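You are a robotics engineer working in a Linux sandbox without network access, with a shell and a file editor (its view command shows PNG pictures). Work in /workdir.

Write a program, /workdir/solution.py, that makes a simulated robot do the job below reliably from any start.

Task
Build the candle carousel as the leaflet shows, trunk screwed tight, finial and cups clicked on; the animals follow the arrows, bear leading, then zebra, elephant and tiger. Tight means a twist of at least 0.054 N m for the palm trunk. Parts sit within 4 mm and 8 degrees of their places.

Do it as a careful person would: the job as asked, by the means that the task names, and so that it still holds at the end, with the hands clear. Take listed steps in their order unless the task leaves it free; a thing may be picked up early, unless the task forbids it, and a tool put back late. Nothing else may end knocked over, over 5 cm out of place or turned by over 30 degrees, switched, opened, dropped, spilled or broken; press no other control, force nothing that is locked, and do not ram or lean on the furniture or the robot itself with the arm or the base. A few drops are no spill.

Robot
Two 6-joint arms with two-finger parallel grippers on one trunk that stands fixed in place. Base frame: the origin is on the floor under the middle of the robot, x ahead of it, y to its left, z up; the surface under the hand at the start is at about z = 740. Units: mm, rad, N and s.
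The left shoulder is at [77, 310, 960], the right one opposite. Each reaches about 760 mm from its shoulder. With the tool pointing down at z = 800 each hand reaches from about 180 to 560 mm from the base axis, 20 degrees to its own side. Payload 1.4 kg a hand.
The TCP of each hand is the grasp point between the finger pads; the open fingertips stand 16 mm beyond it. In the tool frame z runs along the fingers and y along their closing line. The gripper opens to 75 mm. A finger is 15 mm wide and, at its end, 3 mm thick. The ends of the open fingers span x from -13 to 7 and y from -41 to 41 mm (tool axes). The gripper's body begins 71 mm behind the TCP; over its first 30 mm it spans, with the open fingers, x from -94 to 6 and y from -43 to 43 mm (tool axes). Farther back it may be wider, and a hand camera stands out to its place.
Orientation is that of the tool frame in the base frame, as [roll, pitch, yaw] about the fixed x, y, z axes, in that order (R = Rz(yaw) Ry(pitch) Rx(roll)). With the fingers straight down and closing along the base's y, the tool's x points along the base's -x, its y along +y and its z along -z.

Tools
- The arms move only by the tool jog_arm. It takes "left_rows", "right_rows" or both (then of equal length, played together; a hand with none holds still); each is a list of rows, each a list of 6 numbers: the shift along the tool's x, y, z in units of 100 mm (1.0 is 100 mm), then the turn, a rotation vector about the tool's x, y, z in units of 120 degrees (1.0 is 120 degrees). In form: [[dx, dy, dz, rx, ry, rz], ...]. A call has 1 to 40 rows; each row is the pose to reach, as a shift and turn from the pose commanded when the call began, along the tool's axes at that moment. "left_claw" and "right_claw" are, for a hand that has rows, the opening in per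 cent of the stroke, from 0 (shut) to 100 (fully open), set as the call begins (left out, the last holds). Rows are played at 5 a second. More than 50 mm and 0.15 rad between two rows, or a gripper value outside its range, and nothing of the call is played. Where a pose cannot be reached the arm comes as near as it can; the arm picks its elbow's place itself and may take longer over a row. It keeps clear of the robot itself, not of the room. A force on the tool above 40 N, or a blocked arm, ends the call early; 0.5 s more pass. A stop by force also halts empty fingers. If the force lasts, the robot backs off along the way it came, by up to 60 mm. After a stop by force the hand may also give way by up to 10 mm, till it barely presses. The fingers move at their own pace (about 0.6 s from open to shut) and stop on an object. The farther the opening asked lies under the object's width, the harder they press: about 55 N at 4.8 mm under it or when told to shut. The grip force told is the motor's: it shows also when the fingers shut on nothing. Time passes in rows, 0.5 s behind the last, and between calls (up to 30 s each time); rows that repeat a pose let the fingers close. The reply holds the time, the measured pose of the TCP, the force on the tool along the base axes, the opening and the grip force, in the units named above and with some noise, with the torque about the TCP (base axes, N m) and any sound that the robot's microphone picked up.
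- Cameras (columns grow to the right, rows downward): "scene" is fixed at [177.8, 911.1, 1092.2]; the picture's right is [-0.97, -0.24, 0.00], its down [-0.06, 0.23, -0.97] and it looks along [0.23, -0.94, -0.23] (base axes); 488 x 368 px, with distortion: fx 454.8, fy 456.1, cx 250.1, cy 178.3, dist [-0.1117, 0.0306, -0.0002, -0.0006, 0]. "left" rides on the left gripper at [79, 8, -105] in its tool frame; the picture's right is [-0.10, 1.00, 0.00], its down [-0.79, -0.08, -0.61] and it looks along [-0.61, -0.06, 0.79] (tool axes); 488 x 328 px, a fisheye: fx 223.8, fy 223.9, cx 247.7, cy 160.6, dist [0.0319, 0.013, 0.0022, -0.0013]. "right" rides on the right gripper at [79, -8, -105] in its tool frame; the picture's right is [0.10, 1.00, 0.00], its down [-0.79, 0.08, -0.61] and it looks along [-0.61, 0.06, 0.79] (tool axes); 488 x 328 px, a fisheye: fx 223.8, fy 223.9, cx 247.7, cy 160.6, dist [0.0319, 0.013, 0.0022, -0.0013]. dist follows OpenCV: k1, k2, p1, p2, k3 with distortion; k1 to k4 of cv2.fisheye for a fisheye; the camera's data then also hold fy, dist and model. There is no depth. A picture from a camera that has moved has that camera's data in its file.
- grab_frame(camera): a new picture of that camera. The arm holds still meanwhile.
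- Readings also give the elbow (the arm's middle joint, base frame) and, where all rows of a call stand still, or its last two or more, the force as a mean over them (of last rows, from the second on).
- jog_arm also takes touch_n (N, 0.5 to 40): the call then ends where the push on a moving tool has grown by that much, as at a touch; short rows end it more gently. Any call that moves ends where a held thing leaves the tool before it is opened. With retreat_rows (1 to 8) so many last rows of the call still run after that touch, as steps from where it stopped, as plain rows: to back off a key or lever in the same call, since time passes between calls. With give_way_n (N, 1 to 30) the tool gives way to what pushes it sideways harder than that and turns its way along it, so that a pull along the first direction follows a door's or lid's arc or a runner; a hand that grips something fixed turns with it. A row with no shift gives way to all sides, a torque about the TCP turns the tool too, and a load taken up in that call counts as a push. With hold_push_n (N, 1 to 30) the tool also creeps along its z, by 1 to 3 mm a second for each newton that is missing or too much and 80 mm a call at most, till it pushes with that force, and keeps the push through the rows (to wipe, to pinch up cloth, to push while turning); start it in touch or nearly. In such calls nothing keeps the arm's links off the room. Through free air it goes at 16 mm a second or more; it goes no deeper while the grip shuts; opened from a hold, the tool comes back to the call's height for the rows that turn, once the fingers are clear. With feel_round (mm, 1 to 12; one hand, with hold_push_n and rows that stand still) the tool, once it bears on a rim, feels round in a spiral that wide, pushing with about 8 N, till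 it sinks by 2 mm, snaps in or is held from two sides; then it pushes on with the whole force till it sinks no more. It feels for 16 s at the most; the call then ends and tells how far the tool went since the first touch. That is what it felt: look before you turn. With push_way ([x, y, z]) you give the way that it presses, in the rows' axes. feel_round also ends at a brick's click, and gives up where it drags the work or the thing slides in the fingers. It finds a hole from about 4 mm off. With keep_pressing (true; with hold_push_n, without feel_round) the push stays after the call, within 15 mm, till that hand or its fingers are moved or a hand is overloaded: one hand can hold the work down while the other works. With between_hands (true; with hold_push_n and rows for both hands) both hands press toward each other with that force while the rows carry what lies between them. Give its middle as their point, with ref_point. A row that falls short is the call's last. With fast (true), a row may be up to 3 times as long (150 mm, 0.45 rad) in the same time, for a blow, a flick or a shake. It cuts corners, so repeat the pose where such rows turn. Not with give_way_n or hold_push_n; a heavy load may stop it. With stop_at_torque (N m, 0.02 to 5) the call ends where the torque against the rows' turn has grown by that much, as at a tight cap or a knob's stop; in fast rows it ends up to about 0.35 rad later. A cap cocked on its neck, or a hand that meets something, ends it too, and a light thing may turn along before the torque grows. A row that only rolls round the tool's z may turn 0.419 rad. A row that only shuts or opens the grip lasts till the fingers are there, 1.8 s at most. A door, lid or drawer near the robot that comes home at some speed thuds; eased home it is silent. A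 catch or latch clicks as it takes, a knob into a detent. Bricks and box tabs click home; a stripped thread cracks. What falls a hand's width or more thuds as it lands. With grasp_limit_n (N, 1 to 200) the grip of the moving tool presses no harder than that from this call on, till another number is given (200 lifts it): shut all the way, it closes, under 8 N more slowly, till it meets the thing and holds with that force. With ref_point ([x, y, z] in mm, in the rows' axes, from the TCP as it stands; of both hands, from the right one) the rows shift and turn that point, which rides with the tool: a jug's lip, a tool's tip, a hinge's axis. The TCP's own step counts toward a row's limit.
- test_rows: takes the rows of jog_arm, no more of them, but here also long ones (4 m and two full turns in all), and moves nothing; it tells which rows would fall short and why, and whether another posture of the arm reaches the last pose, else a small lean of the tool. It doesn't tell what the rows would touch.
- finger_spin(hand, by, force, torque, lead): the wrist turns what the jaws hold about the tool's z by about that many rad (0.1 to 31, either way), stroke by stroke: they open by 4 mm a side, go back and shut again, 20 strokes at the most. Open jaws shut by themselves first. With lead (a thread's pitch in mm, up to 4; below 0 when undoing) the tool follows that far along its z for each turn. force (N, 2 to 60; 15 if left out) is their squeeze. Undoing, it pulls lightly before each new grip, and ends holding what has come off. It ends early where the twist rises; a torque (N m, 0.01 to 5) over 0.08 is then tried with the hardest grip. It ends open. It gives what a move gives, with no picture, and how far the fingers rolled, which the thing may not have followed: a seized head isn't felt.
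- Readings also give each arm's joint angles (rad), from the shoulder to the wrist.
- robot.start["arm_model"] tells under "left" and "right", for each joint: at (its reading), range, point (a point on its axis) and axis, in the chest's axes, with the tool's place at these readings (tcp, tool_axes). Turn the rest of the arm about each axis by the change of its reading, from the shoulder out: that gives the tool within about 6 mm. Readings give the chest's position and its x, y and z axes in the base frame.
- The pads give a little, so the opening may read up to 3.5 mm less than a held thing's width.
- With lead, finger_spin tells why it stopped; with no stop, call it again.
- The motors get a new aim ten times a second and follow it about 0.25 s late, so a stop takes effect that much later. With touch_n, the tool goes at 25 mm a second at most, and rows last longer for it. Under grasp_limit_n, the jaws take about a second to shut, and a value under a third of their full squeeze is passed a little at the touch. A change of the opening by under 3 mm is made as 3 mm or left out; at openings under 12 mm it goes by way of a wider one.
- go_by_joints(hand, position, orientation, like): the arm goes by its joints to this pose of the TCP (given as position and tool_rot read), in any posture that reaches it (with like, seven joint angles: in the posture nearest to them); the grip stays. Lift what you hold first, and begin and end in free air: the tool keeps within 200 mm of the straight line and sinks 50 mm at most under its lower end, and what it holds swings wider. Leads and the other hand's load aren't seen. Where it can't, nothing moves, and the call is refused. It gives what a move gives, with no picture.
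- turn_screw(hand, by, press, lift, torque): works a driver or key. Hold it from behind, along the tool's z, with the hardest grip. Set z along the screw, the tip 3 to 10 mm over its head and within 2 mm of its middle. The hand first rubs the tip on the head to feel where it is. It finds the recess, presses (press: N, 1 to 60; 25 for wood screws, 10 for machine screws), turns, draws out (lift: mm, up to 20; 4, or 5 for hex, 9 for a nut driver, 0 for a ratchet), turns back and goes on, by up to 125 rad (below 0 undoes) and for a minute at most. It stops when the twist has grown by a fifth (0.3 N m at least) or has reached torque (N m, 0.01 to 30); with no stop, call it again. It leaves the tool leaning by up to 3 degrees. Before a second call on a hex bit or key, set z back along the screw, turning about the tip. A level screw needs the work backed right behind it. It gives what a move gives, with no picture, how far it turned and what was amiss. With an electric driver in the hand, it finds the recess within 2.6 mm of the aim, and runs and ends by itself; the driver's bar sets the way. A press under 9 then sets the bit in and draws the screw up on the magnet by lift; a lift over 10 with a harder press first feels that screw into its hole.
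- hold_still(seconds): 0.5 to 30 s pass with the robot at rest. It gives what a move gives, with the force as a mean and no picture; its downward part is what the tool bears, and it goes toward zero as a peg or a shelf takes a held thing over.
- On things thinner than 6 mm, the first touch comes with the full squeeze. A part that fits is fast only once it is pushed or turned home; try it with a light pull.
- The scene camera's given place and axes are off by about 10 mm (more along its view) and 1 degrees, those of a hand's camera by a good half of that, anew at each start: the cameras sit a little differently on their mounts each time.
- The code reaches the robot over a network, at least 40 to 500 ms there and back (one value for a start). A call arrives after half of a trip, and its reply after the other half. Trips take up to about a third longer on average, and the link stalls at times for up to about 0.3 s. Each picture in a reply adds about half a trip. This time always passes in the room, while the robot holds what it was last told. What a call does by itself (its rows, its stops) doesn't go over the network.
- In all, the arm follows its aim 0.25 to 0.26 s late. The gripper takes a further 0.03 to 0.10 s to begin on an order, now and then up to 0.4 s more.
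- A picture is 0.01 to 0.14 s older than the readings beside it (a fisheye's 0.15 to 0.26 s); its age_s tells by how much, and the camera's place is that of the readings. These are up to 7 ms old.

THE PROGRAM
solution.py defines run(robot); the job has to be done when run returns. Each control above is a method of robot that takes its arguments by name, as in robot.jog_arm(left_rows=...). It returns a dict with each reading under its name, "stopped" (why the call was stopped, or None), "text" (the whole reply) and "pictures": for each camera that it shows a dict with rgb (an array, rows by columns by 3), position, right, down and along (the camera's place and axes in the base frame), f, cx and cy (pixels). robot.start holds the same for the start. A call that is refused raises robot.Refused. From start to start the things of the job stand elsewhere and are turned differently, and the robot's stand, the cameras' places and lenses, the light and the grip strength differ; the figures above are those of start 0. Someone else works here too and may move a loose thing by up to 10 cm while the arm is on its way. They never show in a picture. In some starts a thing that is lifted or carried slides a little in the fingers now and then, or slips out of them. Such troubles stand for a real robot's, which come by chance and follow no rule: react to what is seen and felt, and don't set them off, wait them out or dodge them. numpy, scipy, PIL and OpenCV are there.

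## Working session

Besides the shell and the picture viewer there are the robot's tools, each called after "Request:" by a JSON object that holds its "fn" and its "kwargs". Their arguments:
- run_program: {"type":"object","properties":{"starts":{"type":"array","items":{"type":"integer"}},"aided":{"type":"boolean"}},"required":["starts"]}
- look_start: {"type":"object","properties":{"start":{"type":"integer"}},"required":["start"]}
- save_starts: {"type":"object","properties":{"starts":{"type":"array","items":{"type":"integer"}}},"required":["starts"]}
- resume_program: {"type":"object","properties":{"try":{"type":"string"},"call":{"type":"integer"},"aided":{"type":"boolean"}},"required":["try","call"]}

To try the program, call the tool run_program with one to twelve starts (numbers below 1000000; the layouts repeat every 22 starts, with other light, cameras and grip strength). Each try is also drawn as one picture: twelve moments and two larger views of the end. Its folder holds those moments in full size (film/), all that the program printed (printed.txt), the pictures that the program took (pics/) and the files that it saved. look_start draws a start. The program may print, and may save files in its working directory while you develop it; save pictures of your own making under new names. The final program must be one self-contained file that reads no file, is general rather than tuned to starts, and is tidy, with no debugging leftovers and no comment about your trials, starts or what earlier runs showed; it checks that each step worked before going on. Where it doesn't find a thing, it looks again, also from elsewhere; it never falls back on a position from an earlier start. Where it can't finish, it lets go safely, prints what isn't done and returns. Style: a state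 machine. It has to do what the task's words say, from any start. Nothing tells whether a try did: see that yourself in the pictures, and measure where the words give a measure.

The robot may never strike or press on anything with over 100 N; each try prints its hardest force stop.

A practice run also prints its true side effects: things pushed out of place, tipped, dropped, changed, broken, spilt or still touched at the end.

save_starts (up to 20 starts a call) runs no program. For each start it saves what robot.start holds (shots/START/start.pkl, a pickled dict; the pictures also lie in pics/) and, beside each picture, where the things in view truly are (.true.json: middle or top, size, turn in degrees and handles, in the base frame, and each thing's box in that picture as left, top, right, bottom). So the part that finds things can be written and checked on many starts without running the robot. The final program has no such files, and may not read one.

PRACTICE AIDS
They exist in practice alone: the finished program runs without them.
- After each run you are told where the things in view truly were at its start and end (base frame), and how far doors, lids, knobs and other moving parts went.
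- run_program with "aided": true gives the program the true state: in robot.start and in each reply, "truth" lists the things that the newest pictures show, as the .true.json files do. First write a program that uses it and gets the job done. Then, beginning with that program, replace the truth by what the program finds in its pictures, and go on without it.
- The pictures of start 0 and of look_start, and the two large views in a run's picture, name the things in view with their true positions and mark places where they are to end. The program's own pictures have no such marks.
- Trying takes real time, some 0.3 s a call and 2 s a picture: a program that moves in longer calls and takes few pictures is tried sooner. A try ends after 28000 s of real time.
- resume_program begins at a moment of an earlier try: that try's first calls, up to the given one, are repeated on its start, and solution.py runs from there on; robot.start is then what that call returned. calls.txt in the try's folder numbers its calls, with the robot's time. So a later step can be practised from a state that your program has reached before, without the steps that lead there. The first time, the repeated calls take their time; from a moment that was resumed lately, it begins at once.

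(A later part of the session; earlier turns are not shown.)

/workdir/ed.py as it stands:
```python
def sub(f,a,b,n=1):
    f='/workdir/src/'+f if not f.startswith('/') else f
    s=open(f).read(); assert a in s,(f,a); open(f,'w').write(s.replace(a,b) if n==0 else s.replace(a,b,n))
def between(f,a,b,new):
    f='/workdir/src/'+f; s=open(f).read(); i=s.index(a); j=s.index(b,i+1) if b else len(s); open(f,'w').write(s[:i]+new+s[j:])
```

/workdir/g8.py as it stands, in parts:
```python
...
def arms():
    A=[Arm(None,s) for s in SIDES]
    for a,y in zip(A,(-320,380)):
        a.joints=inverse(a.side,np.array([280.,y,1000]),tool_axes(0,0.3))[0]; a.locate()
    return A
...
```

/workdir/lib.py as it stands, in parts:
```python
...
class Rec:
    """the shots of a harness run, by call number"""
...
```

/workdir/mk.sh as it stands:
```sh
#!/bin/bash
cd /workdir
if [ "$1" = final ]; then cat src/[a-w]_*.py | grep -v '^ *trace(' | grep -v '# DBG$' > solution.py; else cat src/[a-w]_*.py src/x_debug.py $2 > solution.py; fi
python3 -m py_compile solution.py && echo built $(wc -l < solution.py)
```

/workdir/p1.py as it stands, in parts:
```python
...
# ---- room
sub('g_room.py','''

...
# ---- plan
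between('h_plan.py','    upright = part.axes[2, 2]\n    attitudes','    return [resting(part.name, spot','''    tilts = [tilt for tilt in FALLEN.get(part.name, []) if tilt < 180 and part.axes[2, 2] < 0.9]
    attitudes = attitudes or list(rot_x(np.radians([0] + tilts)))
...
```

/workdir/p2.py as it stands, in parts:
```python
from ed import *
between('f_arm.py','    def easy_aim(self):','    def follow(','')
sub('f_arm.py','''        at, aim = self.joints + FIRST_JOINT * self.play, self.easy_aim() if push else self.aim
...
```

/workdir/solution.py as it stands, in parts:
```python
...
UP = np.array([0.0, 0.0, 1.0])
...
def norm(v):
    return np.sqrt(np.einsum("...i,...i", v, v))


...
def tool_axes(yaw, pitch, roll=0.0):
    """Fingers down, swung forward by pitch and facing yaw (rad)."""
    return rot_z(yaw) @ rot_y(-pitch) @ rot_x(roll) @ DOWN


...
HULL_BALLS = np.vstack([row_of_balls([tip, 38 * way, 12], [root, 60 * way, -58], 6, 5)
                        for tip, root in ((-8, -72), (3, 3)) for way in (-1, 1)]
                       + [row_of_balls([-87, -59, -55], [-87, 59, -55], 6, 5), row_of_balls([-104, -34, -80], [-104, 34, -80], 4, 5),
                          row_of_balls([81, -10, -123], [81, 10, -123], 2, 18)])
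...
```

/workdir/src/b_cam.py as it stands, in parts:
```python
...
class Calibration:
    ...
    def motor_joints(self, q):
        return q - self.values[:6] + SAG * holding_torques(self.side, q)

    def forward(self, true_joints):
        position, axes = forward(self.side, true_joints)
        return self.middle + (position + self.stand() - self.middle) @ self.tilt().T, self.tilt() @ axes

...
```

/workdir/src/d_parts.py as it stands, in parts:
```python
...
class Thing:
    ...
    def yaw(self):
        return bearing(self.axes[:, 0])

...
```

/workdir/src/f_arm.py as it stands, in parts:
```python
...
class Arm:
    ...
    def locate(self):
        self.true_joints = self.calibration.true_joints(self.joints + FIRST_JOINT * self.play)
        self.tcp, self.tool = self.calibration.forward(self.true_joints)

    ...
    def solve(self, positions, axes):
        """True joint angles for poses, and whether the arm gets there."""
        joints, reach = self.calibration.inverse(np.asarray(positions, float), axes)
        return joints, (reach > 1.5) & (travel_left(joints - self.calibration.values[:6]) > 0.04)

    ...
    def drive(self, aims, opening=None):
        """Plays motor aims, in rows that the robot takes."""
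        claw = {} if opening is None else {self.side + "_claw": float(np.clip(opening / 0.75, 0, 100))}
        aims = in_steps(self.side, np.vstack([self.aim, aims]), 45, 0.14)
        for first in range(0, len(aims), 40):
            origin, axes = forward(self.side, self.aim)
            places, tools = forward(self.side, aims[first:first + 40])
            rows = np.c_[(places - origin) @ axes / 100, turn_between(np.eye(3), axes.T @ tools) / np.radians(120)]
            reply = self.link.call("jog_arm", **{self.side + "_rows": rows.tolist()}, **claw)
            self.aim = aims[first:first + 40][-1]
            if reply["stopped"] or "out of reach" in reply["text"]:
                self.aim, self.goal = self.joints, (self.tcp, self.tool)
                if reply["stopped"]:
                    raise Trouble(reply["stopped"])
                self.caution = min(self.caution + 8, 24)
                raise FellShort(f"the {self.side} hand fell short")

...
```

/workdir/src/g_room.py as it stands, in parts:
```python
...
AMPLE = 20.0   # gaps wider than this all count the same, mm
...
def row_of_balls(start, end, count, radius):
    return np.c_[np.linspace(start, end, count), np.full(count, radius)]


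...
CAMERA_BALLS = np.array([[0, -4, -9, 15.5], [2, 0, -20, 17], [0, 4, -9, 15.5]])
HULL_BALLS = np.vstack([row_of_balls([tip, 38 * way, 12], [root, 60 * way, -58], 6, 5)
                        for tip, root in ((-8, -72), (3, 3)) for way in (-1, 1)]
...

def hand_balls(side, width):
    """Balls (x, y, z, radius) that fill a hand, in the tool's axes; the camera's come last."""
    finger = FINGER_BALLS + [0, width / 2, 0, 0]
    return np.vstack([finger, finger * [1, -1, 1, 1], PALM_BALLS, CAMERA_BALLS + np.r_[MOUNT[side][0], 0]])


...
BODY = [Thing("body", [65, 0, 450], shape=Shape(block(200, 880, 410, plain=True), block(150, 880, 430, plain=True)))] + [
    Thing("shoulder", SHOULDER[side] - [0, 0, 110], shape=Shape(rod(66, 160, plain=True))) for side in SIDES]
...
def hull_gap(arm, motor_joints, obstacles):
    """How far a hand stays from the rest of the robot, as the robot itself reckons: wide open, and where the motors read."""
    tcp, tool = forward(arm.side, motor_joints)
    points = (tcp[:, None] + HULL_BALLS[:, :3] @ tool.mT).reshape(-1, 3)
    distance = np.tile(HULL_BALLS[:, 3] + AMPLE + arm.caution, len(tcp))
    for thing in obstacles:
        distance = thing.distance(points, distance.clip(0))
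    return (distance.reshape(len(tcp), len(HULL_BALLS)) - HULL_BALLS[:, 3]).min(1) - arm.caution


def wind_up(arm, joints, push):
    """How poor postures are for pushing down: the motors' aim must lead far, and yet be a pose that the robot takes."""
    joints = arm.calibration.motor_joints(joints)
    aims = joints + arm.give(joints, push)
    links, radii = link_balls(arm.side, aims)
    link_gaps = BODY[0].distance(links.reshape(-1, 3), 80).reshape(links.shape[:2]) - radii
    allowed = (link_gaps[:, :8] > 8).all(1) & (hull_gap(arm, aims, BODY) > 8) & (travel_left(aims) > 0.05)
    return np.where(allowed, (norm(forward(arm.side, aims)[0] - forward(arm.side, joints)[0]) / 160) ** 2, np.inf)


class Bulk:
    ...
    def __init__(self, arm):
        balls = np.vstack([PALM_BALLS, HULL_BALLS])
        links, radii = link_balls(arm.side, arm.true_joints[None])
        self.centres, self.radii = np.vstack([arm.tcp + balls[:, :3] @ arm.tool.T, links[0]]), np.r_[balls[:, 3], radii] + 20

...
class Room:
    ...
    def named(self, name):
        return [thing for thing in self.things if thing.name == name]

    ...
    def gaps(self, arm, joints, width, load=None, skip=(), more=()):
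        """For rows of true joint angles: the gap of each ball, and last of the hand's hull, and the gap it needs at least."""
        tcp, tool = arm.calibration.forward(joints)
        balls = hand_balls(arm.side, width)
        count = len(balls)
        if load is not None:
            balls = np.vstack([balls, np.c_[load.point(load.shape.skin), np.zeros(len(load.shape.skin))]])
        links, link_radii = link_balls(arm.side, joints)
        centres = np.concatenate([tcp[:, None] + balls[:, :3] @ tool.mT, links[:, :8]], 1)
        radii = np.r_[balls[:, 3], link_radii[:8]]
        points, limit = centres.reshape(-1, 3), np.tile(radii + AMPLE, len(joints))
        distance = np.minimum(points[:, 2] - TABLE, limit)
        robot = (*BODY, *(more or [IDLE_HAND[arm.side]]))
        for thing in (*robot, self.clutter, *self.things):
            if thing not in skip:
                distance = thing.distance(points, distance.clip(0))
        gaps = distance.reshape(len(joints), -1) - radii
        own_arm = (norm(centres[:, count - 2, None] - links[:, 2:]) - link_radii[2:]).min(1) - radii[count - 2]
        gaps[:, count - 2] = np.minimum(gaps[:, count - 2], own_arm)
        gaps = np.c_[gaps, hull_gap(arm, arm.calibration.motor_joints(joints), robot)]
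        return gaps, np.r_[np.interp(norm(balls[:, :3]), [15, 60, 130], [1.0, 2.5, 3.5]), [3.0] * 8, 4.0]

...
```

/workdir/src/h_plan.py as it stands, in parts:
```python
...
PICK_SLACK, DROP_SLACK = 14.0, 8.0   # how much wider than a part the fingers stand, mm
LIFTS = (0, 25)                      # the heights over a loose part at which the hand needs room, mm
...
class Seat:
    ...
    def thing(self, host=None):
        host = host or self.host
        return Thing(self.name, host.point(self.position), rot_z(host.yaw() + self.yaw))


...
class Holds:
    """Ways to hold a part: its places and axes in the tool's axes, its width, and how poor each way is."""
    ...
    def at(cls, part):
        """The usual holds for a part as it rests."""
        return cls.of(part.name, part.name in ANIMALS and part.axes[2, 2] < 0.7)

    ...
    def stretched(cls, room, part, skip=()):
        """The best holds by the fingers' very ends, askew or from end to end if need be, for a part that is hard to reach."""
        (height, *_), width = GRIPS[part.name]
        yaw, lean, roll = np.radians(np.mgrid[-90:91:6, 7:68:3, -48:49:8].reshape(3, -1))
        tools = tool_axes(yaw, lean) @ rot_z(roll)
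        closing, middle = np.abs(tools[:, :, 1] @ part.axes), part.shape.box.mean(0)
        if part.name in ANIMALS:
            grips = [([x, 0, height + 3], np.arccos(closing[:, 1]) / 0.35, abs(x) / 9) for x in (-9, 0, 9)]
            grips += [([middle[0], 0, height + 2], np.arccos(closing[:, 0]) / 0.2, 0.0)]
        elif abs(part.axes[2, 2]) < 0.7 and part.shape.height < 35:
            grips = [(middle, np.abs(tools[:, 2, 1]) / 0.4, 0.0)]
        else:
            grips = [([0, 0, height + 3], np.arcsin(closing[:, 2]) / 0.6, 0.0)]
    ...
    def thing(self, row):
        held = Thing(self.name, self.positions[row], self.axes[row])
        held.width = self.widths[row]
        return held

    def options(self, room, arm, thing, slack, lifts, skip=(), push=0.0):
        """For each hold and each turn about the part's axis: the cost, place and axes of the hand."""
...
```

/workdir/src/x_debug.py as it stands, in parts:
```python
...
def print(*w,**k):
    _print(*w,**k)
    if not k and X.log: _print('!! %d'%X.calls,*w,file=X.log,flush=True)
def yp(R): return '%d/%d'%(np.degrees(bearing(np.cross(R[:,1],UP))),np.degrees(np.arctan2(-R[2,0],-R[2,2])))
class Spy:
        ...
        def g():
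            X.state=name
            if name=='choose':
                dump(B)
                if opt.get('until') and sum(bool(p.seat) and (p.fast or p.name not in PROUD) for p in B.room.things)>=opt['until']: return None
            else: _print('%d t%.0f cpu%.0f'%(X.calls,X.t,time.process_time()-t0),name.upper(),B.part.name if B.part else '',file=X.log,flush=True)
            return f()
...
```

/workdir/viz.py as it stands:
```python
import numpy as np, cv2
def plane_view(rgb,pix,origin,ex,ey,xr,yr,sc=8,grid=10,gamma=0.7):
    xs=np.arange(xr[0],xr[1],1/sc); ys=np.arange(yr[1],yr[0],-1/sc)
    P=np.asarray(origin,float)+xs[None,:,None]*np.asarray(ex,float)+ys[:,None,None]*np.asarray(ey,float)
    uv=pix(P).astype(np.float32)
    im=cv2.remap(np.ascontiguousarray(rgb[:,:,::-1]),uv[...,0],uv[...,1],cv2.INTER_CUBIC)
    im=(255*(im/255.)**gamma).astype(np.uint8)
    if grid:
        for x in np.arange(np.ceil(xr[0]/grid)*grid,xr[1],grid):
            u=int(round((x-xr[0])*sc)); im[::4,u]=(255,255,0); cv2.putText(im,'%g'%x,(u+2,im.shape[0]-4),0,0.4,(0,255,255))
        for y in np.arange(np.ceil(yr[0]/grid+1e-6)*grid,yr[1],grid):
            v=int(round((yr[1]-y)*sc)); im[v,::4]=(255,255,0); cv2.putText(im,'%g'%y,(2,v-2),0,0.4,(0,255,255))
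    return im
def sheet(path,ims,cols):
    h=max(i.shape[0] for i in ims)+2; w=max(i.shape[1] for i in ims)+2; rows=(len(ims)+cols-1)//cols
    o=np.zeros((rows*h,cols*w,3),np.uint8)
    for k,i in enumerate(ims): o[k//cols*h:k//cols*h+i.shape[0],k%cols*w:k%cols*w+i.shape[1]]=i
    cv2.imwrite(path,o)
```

```bash
cd /workdir; cat > q2.py <<'EOF'
from lib import *
R=Rec('053_start99')
for call,name in((143,'bear'),(177,'zebra'),(287,'tiger')):
    room=R.room(call); part=room.named(name)[0]; H=Holds.at(part)
    for arm in room.arms:
        arm.locate()
        c,p,t=H.options(room,arm,part,PICK_SLACK,LIFTS); i=np.unravel_index(c.argmin(),c.shape)
        print(name,part.position,np.degrees(part.yaw()).round(),arm.side,c[i].round(2),yp(t[i]),np.isfinite(c).sum())
        # hull gaps of the otherwise free poses
        old=hull_gap; import lib
        lib.hull_gap=lambda a,q,o:np.full(len(q),20.)
        c,p,t=H.options(room,arm,part,PICK_SLACK,LIFTS); lib.hull_gap=old
        ok=np.isfinite(c)
        if ok.any():
            q=arm.calibration.motor_joints(arm.solve(p[ok],t[ok])[0]); g=old(arm,q,BODY)
            for k in np.argsort(-g)[:6]: print('     ',g[k].round(1),c[ok][k].round(1),yp(t[ok][k]),p[ok][k],forward(arm.side,q[k])[0])
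EOF
python3 q2.py
```

```text
bear [ 225.99 -221.28  740.01] 100.0 right inf 100/-175 0
      -3.2 2.3 -79/-34 [ 227.33 -228.7   772.16] [ 223.32 -231.89  773.08]
      -3.5 1.9 -79/-29 [ 227.2  -227.97  772.79] [ 224.07 -230.73  774.61]
      -3.8 1.9 -79/-34 [ 226.7  -225.23  769.75] [ 222.72 -228.23  770.87]
      -3.8 1.9 -79/-24 [ 227.06 -227.19  773.35] [ 224.75 -229.33  776.05]
      -4.0 2.0 -79/-19 [ 226.91 -226.37  773.84] [ 225.32 -227.68  777.37]
      -4.0 1.4 -79/-29 [ 226.61 -224.72  770.08] [ 223.5  -227.27  772.08]
bear [ 225.99 -221.28  740.01] 100.0 left inf 100/-175 0
      -5.0 1.4 -79/30 [ 225.72 -219.8   766.61] [ 222.22 -226.35  775.99]
      -5.0 1.5 -79/30 [ 225.36 -217.83  770.08] [ 221.9  -224.32  779.4 ]
      -5.0 2.0 -79/30 [ 225.24 -217.14  774.29] [ 221.81 -223.57  783.59]
      -5.0 0.8 -79/35 [ 225.68 -219.58  766.47] [ 222.15 -225.99  776.19]
      -5.0 1.2 -79/35 [ 225.27 -217.33  769.75] [ 221.77 -223.68  779.41]
      -5.0 1.8 -79/35 [ 225.08 -216.28  773.88] [ 221.63 -222.57  783.51]
zebra [207.86 101.1  740.26] 156.0 right 3.08 -23/-10 2
      11.5 2.7 -23/-10 [210.96  99.72 774.84] [201.85 114.23 782.45]
      9.5 2.5 -23/-10 [208.97 100.6  771.16] [199.76 115.16 778.82]
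zebra [207.86 101.1  740.26] 156.0 left 1.72 -23/-10 2
      15.1 1.8 -23/-10 [210.96  99.72 774.84] [208.86  96.28 776.24]
      10.7 1.6 -23/-10 [208.97 100.6  771.16] [206.83  97.13 772.58]
tiger [197.82 -58.32 740.2 ] 138.0 right inf 138/-174 0
      -4.2 1.8 -41/-20 [201.69 -61.75 774.02] [195.99 -51.67 779.87]
      -4.2 1.9 -41/-25 [202.32 -62.31 773.53] [196.59 -53.1  778.94]
      -4.5 1.9 -41/-30 [202.91 -62.83 772.98] [197.04 -54.49 777.88]
      -4.8 2.3 -41/-35 [203.46 -63.32 772.35] [197.32 -55.81 776.7 ]
      -5.0 1.9 -41/-35 [200.82 -60.99 769.93] [194.57 -53.35 774.46]
      -5.0 1.1 -41/-30 [198.94 -59.32 766.8 ] [192.85 -50.77 771.96]
tiger [197.82 -58.32 740.2 ] 138.0 left inf 138/-174 0
      -1.5 2.2 -41/-20 [201.69 -61.75 774.02] [198.53 -66.38 777.95]
      -2.2 1.5 -41/-15 [201.04 -61.17 774.44] [197.95 -65.96 778.43]
      -3.8 1.5 -41/-20 [199.61 -59.91 770.78] [196.4  -64.56 774.69]
      -4.2 0.8 -41/-15 [199.18 -59.52 770.96] [196.04 -64.34 774.94]
      -4.8 1.0 -41/-20 [198.59 -59.   767.02] [195.34 -63.69 770.92]
      -5.0 0.5 -41/-15 [198.4  -58.84 767.1 ] [195.23 -63.69 771.08]
```

```bash
cd /workdir; cat body2.py | head -30; cat body5.py | head -40; ls runs/053_start99 | grep -v "^s[0-9]\|^m[0-9]"; sed -n 150,156p runs/053_start99/calls.txt | cut -c1-300
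```

```text
from lib import *
import re,collections
D=[]
for s in (44,45,46,47):
    out,parked=pickle.load(open('runs/054_start%d/body.pkl'%s,'rb')); D+=out
def cls(t):
    if t.startswith('every'): return 0
    if "robot's body" in t and 'no clear posture' in t: return 1
    if 'other arm' in t and 'no clear posture' in t: return 2
    return -1
side=np.array([d[0] for d in D]); Q=np.array([d[1] for d in D]); Y=np.array([cls(d[2]) for d in D])
short=np.array([float((re.findall(r'short by ([\d.]+) mm',d[2])+[0])[0]) for d in D])
C=np.zeros((len(D),len(hand_balls('right',40))+12,3)); TCP=np.zeros((len(D),3)); TOOL=np.zeros((len(D),3,3)); ORG=np.zeros((len(D),6,3)); AX=ORG.copy()
for s in SIDES:
    m=side==s; o,ax,tcp,tool=chain(s,Q[m]); balls=hand_balls(s,40); L,lr=link_balls(s,Q[m]); C[m]=np.concatenate([tcp[:,None]+balls[:,:3]@tool.mT,L],1); rad=np.r_[balls[:,3],lr]; TCP[m]=tcp; TOOL[m]=tool; ORG[m]=o; AX[m]=ax
nf=2*len(FINGER_BALLS); nh=len(balls)
if __name__=='__main__':
    d=np.min([t.distance(C[:,:-4].reshape(-1,3),120) for t in BODY],0).reshape(len(Q),-1)-rad[:-4]
    g=d.min(1)
    for lo,hi in zip([-50,-20,-10,0,5,10,15,20,25,30,40,60],[-20,-10,0,5,10,15,20,25,30,40,60,200]):
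        m=(g>=lo)&(g<hi); print(lo,hi,[(Y[m]==k).sum() for k in (0,1,2,-1)])
    import matplotlib; matplotlib.use('Agg'); import matplotlib.pyplot as plt
    fig,A=plt.subplots(2,4,figsize=(20,10))
    pts={'tip':TCP+16*TOOL[:,:,2],'cam':C[:,nh-2],'palm':TCP+TOOL@[-82,0,-85],'wrist':ORG[:,4]}
    for k,(n,P) in enumerate(pts.items()):
        for y,c in ((1,'r'),(0,'g'),(2,'b')):
            m=Y==y; A[0,k].plot(P[m,0],P[m,2],c+'.',ms=2); A[1,k].plot(P[m,0],P[m,1]*np.where(side[m]=='right',-1,1),c+'.',ms=2)
        A[0,k].set_title(n); A[0,k].grid(); A[1,k].grid()
    plt.tight_layout(); plt.savefig('v/a.png',dpi=80)
from body2 import *
d=np.min([t.distance(C[:,:-4].reshape(-1,3),120) for t in BODY],0).reshape(len(Q),-1)-rad[:-4]
m=((Y==0)|(Y==1))&(d.min(1)<60)&(d.min(1)>-28); mir=np.where(side=='right',-1,1)[m]
tcp,tool,y=TCP[m],TOOL[m],Y[m]
L=C[m][:,nh:nh+8]; 
def box(P,x,yy,z):
    q=np.stack([P[...,0]-x,np.abs(P[...,1])-yy,P[...,2]-z],-1); return norm(np.maximum(q,0))+np.minimum(q.max(-1),0)
def cyl(P,cx,cy,r,top):
    q=np.stack([np.hypot(P[...,0]-cx,np.abs(P[...,1])-cy)-r,P[...,2]-top],-1); return norm(np.maximum(q,0))+np.minimum(q.max(-1),0)
# frusta: z0,xlo,xhi,y ; z1,xlo,xhi,y
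F0=np.array([[16,-13,7,41,-71,-70,7,55],[-71,-94,6,43,-101,-94,6,43]],float)
S0=np.array([[-44,0,-130,32],[83,10,-122,17]],float)
B0=np.array([420,857,150,430,865,48,300,70,1005,46.,0])
def gap(p):
    F=p[:F0.size].reshape(-1,8); S=p[F0.size:F0.size+S0.size].reshape(-1,4); B=p[F0.size+S0.size:]
    pts=[]
    for f,n in zip(F,(7,3)):
        for t in np.linspace(0,1,n):
            z,a,b,w=f[:4]*(1-t)+f[4:]*t
            pts+=[(x,s*w,z,B[10]) for x in (a,b) for s in (-1,1)]
            if n==3 and t!=0.5: pts+=[(x,0,z,B[10]) for x in (a,b)]+[((a+b)/2,s*w,z,B[10]) for s in (-1,1)]
    S=np.vstack([pts,S])
    loc=S[None,:,:3]*np.stack([mir*0+1,mir,mir*0+1],1)[:,None]
    P=np.concatenate([tcp[:,None]+loc@tool.mT,L],1); r=np.r_[S[:,3],[B[9]]*8]
    d=np.array([box(P,165,*B[0:2]),box(P,*B[2:5]),cyl(P,*B[5:9])])-r
    return d.min((0,2)),d
p0=np.r_[F0.ravel(),S0.ravel(),B0]
def res(p):
    g=gap(p)[0]; s=np.where(y==0,-g,g)/1.5
    return np.r_[np.sqrt(np.log1p(np.logaddexp(0,s)**2)+1e-9),(p-p0)/40]
r=optimize.least_squares(res,p0,jac=lambda p:np.stack([(res(p+0.3*e)-res(p-0.3*e))/0.6 for e in np.eye(len(p))],1),max_nfev=30); p=r.x
print(p[:F0.size].reshape(-1,8).round(1),p[F0.size:].round(1))
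g,d=gap(p)
for lo,hi in zip([-90,-20,-10,-5,-2,0,2,5,10,20],[-20,-10,-5,-2,0,2,5,10,20,200]):
    k=(g>=lo)&(g<hi); print(lo,hi,(y[k]==0).sum(),(y[k]==1).sum())
for i in np.flatnonzero(((y==1)&(g>4))|((y==0)&(g<-6))): print(y[i],mir[i],g[i].round(),np.array(np.unravel_index(d[:,i].argmin(),d[:,i].shape)),tcp[i].round(),tool[i,:,2].round(1),tool[i,:,0].round(1),short[m][i])
calls.txt
film
film.png
log.txt
pics
printed.txt
shots2.pkl
solution.py
150 248.1 s jog_arm
151 249.6 s jog_arm
152 250.7 s jog_arm
153 252.2 s jog_arm
154 252.4 s grab_frame
155 257.7 s jog_arm
156 257.9 s grab_frame
```

```bash
cd /workdir; cat > q3.py <<'EOF'
from lib import *
R=Rec('053_start99')
def box(P,x=165,yy=430,z=860):
    q=np.stack([P[...,0]-x,np.abs(P[...,1])-yy,P[...,2]-z],-1); return norm(np.maximum(q,0))+np.minimum(q.max(-1),0)
for call,name,side,pad,pitch,yaw in((143,'bear',0,26.2,-15,-79),(295,'tiger',1,26.6,-10,-41),(177,'zebra',0,30.6,-10,-23),(287,'tiger',0,28,45,138),(287,'tiger',0,28,45,-42)):
    room=R.room(call); part=room.named(name)[0]; arm=room.arms[side]; tool=tool_axes(np.radians(yaw),np.radians(pitch))
    pos=part.position+24*UP-tool@[0,0,3 if pad<27 else 7]
    q=arm.calibration.motor_joints(arm.solve(pos,tool)[0]); p,t=forward(arm.side,q)
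    P=p+HULL_BALLS[:,:3]@t.T; d=box(P); o=np.argsort(d)[:6]
    print(name,arm.side,p,[(HULL_BALLS[k,:3].round().tolist(),d[k].round(1)) for k in o])
EOF
python3 q3.py; grep -n "width\|claw\|grip" exp/x_f1.py exp/e50.py | head; ls -t exp | head -3; grep -n "test_rows" -B25 -A10 runs/054_start44/solution.py | tail -60
```

```text
bear right [ 225.04 -222.    771.28] [([3.0, -60.0, -58.0], np.float64(0.1)), ([3.0, -56.0, -44.0], np.float64(4.5)), ([3.0, -51.0, -30.0], np.float64(8.9)), ([3.0, -47.0, -16.0], np.float64(13.4)), ([-72.0, -60.0, -58.0], np.float64(14.0)), ([-59.0, -56.0, -44.0], np.float64(16.1))]
tiger left [195.52 -65.06 771.48] [([3.0, -60.0, -58.0], np.float64(-3.0)), ([3.0, -56.0, -44.0], np.float64(-1.9)), ([3.0, -51.0, -30.0], np.float64(-0.9)), ([3.0, -47.0, -16.0], np.float64(0.1)), ([3.0, -42.0, -2.0], np.float64(1.1)), ([3.0, -38.0, 12.0], np.float64(2.1))]
zebra right [199.76 115.19 778.74] [([3.0, -38.0, 12.0], np.float64(15.1)), ([3.0, -42.0, -2.0], np.float64(15.3)), ([3.0, -47.0, -16.0], np.float64(15.5)), ([3.0, -51.0, -30.0], np.float64(15.7)), ([3.0, -56.0, -44.0], np.float64(15.9)), ([3.0, -60.0, -58.0], np.float64(16.1))]
tiger right [194.47 -51.18 775.37] [([-46.0, 51.0, -30.0], np.float64(-15.1)), ([-59.0, 56.0, -44.0], np.float64(-14.7)), ([-34.0, 47.0, -16.0], np.float64(-12.3)), ([-21.0, 42.0, -2.0], np.float64(-9.4)), ([-8.0, 38.0, 12.0], np.float64(-6.6)), ([3.0, 38.0, 12.0], np.float64(-0.6))]
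tiger right [180.6  -41.65 770.17] [([81.0, -10.0, -123.0], np.float64(-54.6)), ([81.0, 10.0, -123.0], np.float64(-53.4)), ([3.0, -60.0, -58.0], np.float64(-52.7)), ([3.0, -56.0, -44.0], np.float64(-46.7)), ([3.0, -51.0, -30.0], np.float64(-36.4)), ([3.0, -47.0, -16.0], np.float64(-26.0))]
e50.py
x_f1.py
x_e32.py
2684-                a.follow(in_steps(a.side,[a.true_joints,a.solve(p,T)[0]],20,0.1)); o=[(a.tcp-p).round(1)]; ts=[]
2685-                for k in range(4): ts.append(link.call('hold_still',seconds=0.5)['t']-t0); o.append((a.tcp-p).round(1))
2686-                _print(a.side,reach,'t%.1f'%ts[0],*o,'aim-q',((a.aim-a.joints)*1000).round(0))
2687-                o=[]
2688-                for k in range(3): a.glide(p,T); o.append((a.tcp-p).round(1))
2689-                a.glide(p-20*UP+a.within_reach(p-20*UP,T)*0,T,pace=9) if a.solve(p-20*UP,T)[1] else None
2690-                _print('      settle',*o,'down',(a.tcp-a.goal[0]).round(1))
2691-            except Trouble as e: _print(a.side,reach,e)
2692-        a.swing(PARK[a.side],PARK_AXES); a.anchor()
2693-    room=Room(arms); out=[]
2694-    class No:
2695-        def distance(s,p,l): return l
2696-    room.clutter=No()
2697-    while len(out)<1300:
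2698-        a=arms[rng.integers(2)]; m=1 if a.side=='left' else -1; n=400
2699-        P=np.c_[rng.uniform(130,420,n),m*rng.uniform(-350,480,n),rng.uniform(750,1020,n)-rng.integers(2,size=n)*0]
2700-        P[::2,2]=rng.uniform(750,850,n//2)
2701-        T=tool_axes(rng.uniform(-np.pi,np.pi,n),rng.uniform(-0.9,1.5,n),rng.normal(size=n)*0.2)
2702-        Q,ok=a.solve(P,T); Q=Q[ok]
2703-        tcp,tool=forward(a.side,Q); balls=hand_balls(a.side,40); L,lr=link_balls(a.side,Q); C=np.concatenate([tcp[:,None]+balls[:,:3]@tool.mT,L],1); rad=np.r_[balls[:,3],lr]
2704-        d=np.min([t.distance(C[:,:-4].reshape(-1,3),120) for t in (*BODY[:2+(a.side=='right')][::1 if a.side=='left' else 2],IDLE_HAND[a.side])],0).reshape(len(Q),-1)-rad[:-4]
2705-        low=(C[...,2]-rad).min(1)
2706-        g=d.min(1); Q=Q[(g>-25)&(g<np.where(rng.random(len(g))<0.8,45,200))&(low>735)][:30]
2707-        for q in Q:
2708-            o,A=forward(a.side,a.aim); p,R=forward(a.side,q[None]); rows=np.c_[(p-o)@A/100,turn_between(np.eye(3),A.T@R)/np.radians(120)]
2709:            try: t=robot.test_rows(**{a.side+'_rows':rows.tolist()})['text']
2710-            except robot.Refused as e: t='refused '+str(e)
2711-            out.append((a.side,q,t))
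2712-    pickle.dump((out,[a.joints for a in arms]),open('body.pkl','wb'))
2713-    _print(*[t for _,_,t in out[:12]],sep='\n')
```

```bash
cd /workdir; cat > p4.py <<'EOF'
from ed import *
between('g_room.py','HULL_BALLS = ','''

def hand_balls''','''HULL_BALLS = np.vstack([row_of_balls([tip, 35 * way, 12], [root, 57 * way, -58], 6, 0)
                        for tip, root in ((-8, -72), (3, 3)) for way in (-1, 1)]
                       + [row_of_balls([-87, -57, -55], [-87, 57, -55], 6, 0), row_of_balls([-104, -34, -80], [-104, 34, -80], 4, 0),
                          row_of_balls([81, -10, -123], [81, 10, -123], 2, 17)])
''')
between('g_room.py','    distance = np.tile(HULL_BALLS[:, 3] + AMPLE','    return (distance.reshape(len(tcp)','''    limit = np.tile(HULL_BALLS[:, 3] + AMPLE + arm.caution, len(tcp))
    distance = np.min([thing.distance(points, limit) for thing in obstacles], 0)
''')
sub('g_room.py','[3.0] * 8, 4.0]','[3.0] * 8, 2.0]')
sub('g_room.py','np.r_[balls[:, 3], radii] + 20','np.r_[balls[:, 3], radii] + 24')
sub('g_room.py','(hull_gap(arm, aims, BODY) > 8)','(hull_gap(arm, aims, BODY) > 12)')
sub('f_arm.py','min(self.caution + 8, 24)','min(self.caution + 6, 18)')
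sub('h_plan.py','''        yaw, lean, roll = np.radians(np.mgrid[-90:91:6, 7:68:3, -48:49:8].reshape(3, -1))
''','''        leans = slice(7, 68, 3) if part.position[0] > 300 else slice(-45, 31, 5)
        yaw, lean, roll = np.radians(np.mgrid[-90:91:6, leans, -48:49:8].reshape(3, -1))
''')
EOF
python3 p4.py && ./mk.sh dbg; (timeout 570 python3 dry.py 11 0 2 3 5 6 14 21 > d1.txt 2>&1 & timeout 570 python3 dry.py 7 9 10 8 1 12 13 > d2.txt 2>&1; wait); cat d1.txt d2.txt | sed 's/| watch.*search/|/; s/([-0-9/]*) //g' | cut -c1-600
```

```text
built 2787
L11 68s c757 r2815 p247 colR2/3 turR1/1 beaR2/26 zebR3/3 FETCH:eleL2(w15 h2) eleR1/2 tigL2/11r tigR1/2 truL0/0 croR2/4 fanR2/3 finR4/17r finL2/3 [r1] cupL2/3 [r3] cupR3/5 [r3] cupR5/8 [r3] cupL2/5 [r3] canL1/1 canR1/2 canR1/2 canR1/2 ***the carousel is built*** | n33 max6s
L0 50s c767 r2609 p253 colR2/3 turR1/1 beaL1/12 zebR6/7 eleL0/1 tigR0/1 truL0/1 croR2/3 fanR2/3 finL4/18r finL2/4 [r1] cupL2/3 [r3] cupR2/4 [r3] cupR2/5 [r4] cupL2/13r cupR2/5 [r4] canL0/1 canR0/1 canL1/3 canR2/3 ***the carousel is built*** | n25 max1s
L2 51s c772 r2638 p257 colR1/3 turR1/1 FETCH:beaL2(w15 h2) beaR1/6 zebR0/1 eleR1/1 tigR0/1 truR0/0 croR2/3 fanR2/3 FETCH:finL3(w30 h4) finL4/5 [r1] cupR2/5 [r3] cupL2/3 [r4] cupL2/13r cupR2/5 [r4] cupR2/6 [r5] canL1/1 canR1/1 canR2/4 canR2/5 ***the carousel is built*** | n22 max1s
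L3 45s c797 r2666 p264 colR1/3 turR1/1 beaL1/14 zebR1/1 eleR1/1 tigL0/8r tigR1/2 truR0/1 croR2/4 fanR2/3 FETCH:finL6(w30 h8) finL3/4 [r2] cupL2/3 [r4] cupR3/4 [r4] [r2] TOW[-61 -51] 1.0 cupR2/5 [r4] cupL6/19r cupR2/5 [r4] canL1/1 canR0/1 canR1/3 canL1/4 ***the carousel is built*** | n17 max1s
L5 37s c753 r2496 p253 colR2/3 turR1/2 beaR0/6 zebR1/1 eleR2/3 tigL1/1 truL0/1 croR2/4 fanR2/3 finL4/16r finL2/3 [r2] cupL4/6 [r4] cupR2/4 [r4] [r2] TOW[-38 -32] 1.0 cupL3/8 [r6] cupR3/8 [r5] canL1/1 canR0/1 canL1/3 canR1/5 ***the carousel is built*** | n18 max1s
L6 38s c761 r2517 p253 colR2/3 turR1/1 beaR1/22 zebR1/8r zebR0/1 eleR0/1 tigL1/8r tigR0/1 truL0/0 croR2/3 fanR2/3 finL5/7 [r1] cupR3/4 [r3] cupL2/3 [r4] cupR2/6 [r4] cupL3/9 [r5] canL0/1 canR0/1 canL1/3 canR2/3 ***the carousel is built*** | n22 max1s
L14 40s c742 r2483 p251 colR2/3 turR1/2 beaR1/14 zebR0/1 eleR0/1 tigL2/10r tigR1/2 truR0/0 croR2/3 fanR2/3 FETCH:finL3(w30 h4) finL3/4 [r1] cupR2/4 [r3] cupR2/6 [r3] cupR2/5 [r4] cupR4/7 [r4] canL1/1 canR0/1 canR1/3 canL1/3 ***the carousel is built*** | n17 max1s
L21 48s c812 r2761 p266 colR2/3 turR1/2 beaL0/12r beaR0/6 zebL0/1 eleR0/1 tigR1/2 truR0/1 croR2/4 fanR2/3 FETCH:finR2(w21 h2) finL3/4 [r1] cupL2/3 [r4] cupR2/3 [r3] cupL2/13r cupR2/5 [r4] cupL4/16r cupR2/5 [r5] canL0/1 canR0/1 canL1/4 canR2/3 ***the carousel is built*** | n19 max1s
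L7 58s c757 r2659 p252 colR2/3 turR1/1 beaL1/13 zebR0/1 eleR0/1 tigR0/8r tigL0/2 truL0/0 croR2/3 fanR2/3 FETCH:finL3(w24 h3) finR2/3 [r1] cupL2/3 [r4] cupR2/3 [r3] cupR3/8 [r4] cupL3/8 [r5] canL1/1 canR0/1 canR2/3 canL1/3 ***the carousel is built*** | n34 max1s
L9 53s c753 r2606 p253 colR2/3 turR1/2 beaR1/6 zebR0/1 eleR1/2 tigR1/2 truR0/1 croR2/3 fanR2/3 FETCH:finL3(w30 h4) finL2/4 [r1] cupR3/6 [r3] cupL2/3 [r4] cupL2/14r cupR2/6 [r5] cupR2/6 [r5] canL0/1 canR0/1 canL1/4 canR1/3 ***the carousel is built*** | n28 max1s
L10 44s c712 r2423 p241 colR2/3 turR1/1 beaR0/9 zebR0/1 eleL4/4 tigL1/2 truL0/0 croR2/4 fanR2/3 finR3/5 [r1] cupL3/4 [r3] cupR2/4 [r3] cupL2/6 [r4] cupR3/8 [r4] canL1/1 canR0/1 canR1/2 canL1/4 ***the carousel is built*** | n24 max1s
L8 53s c788 r2758 p259 colR2/3 turR1/1 beaR2/16 zebR1/2 FETCH:eleL5(w15 h5) eleL0/7r eleR0/1 tigR0/1 truL0/0 croL2/4 fanR2/3 finR2/3 [r1] cupL2/3 [r3] cupR3/5 [r3] cupL2/6 [r4] cupL3/16r cupR2/4 [r4] canL1/1 canR0/1 canL1/2 canR1/2 ***the carousel is built*** | n31 max1s
L1 36s c784 r2640 p260 colR2/3 FETCH:tigR7(w45 h10) turR1/2 beaR1/8 zebR1/1 eleL1/2 tigR2/4 truL0/1 croR2/4 fanR2/3 finL4/6 [r2] cupL5/6 [r4] cupR2/3 [r4] [r2] TOW[-38 -32] 1.0 FETCH:cupL11(w30 h10) cupR2/5 [r4] cupL3/10 [r5] canL1/1 canR0/1 canL1/4 canR1/5 ***the carousel is built*** | n16 max1s
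L12 39s c699 r2434 p236 colR1/3 turR1/1 beaL3/9 zebR1/2 eleR1/1 tigR1/2 truR0/0 croR2/3 fanR2/3 finL2/4 [r1] cupL2/3 [r4] cupR5/7 [r3] cupR3/8 [r4] cupR3/7 [r4] canL1/1 canR0/1 canR1/3 canL2/3 ***the carousel is built*** | n29 max1s
L13 43s c765 r2606 p257 colR2/3 turR1/1 beaR0/14 zebR0/1 FETCH:eleR6(w42 h9) eleR1/2 tigR0/1 truR0/0 croR2/3 fanR2/3 finL4/16r finL2/3 [r1] cupL2/3 [r3] cupR2/6 [r3] cupL2/13r cupR2/5 [r4] cupR4/8 [r4] canL0/1 canR1/1 canR1/2 canR1/3 ***the carousel is built*** | n21 max2s
```

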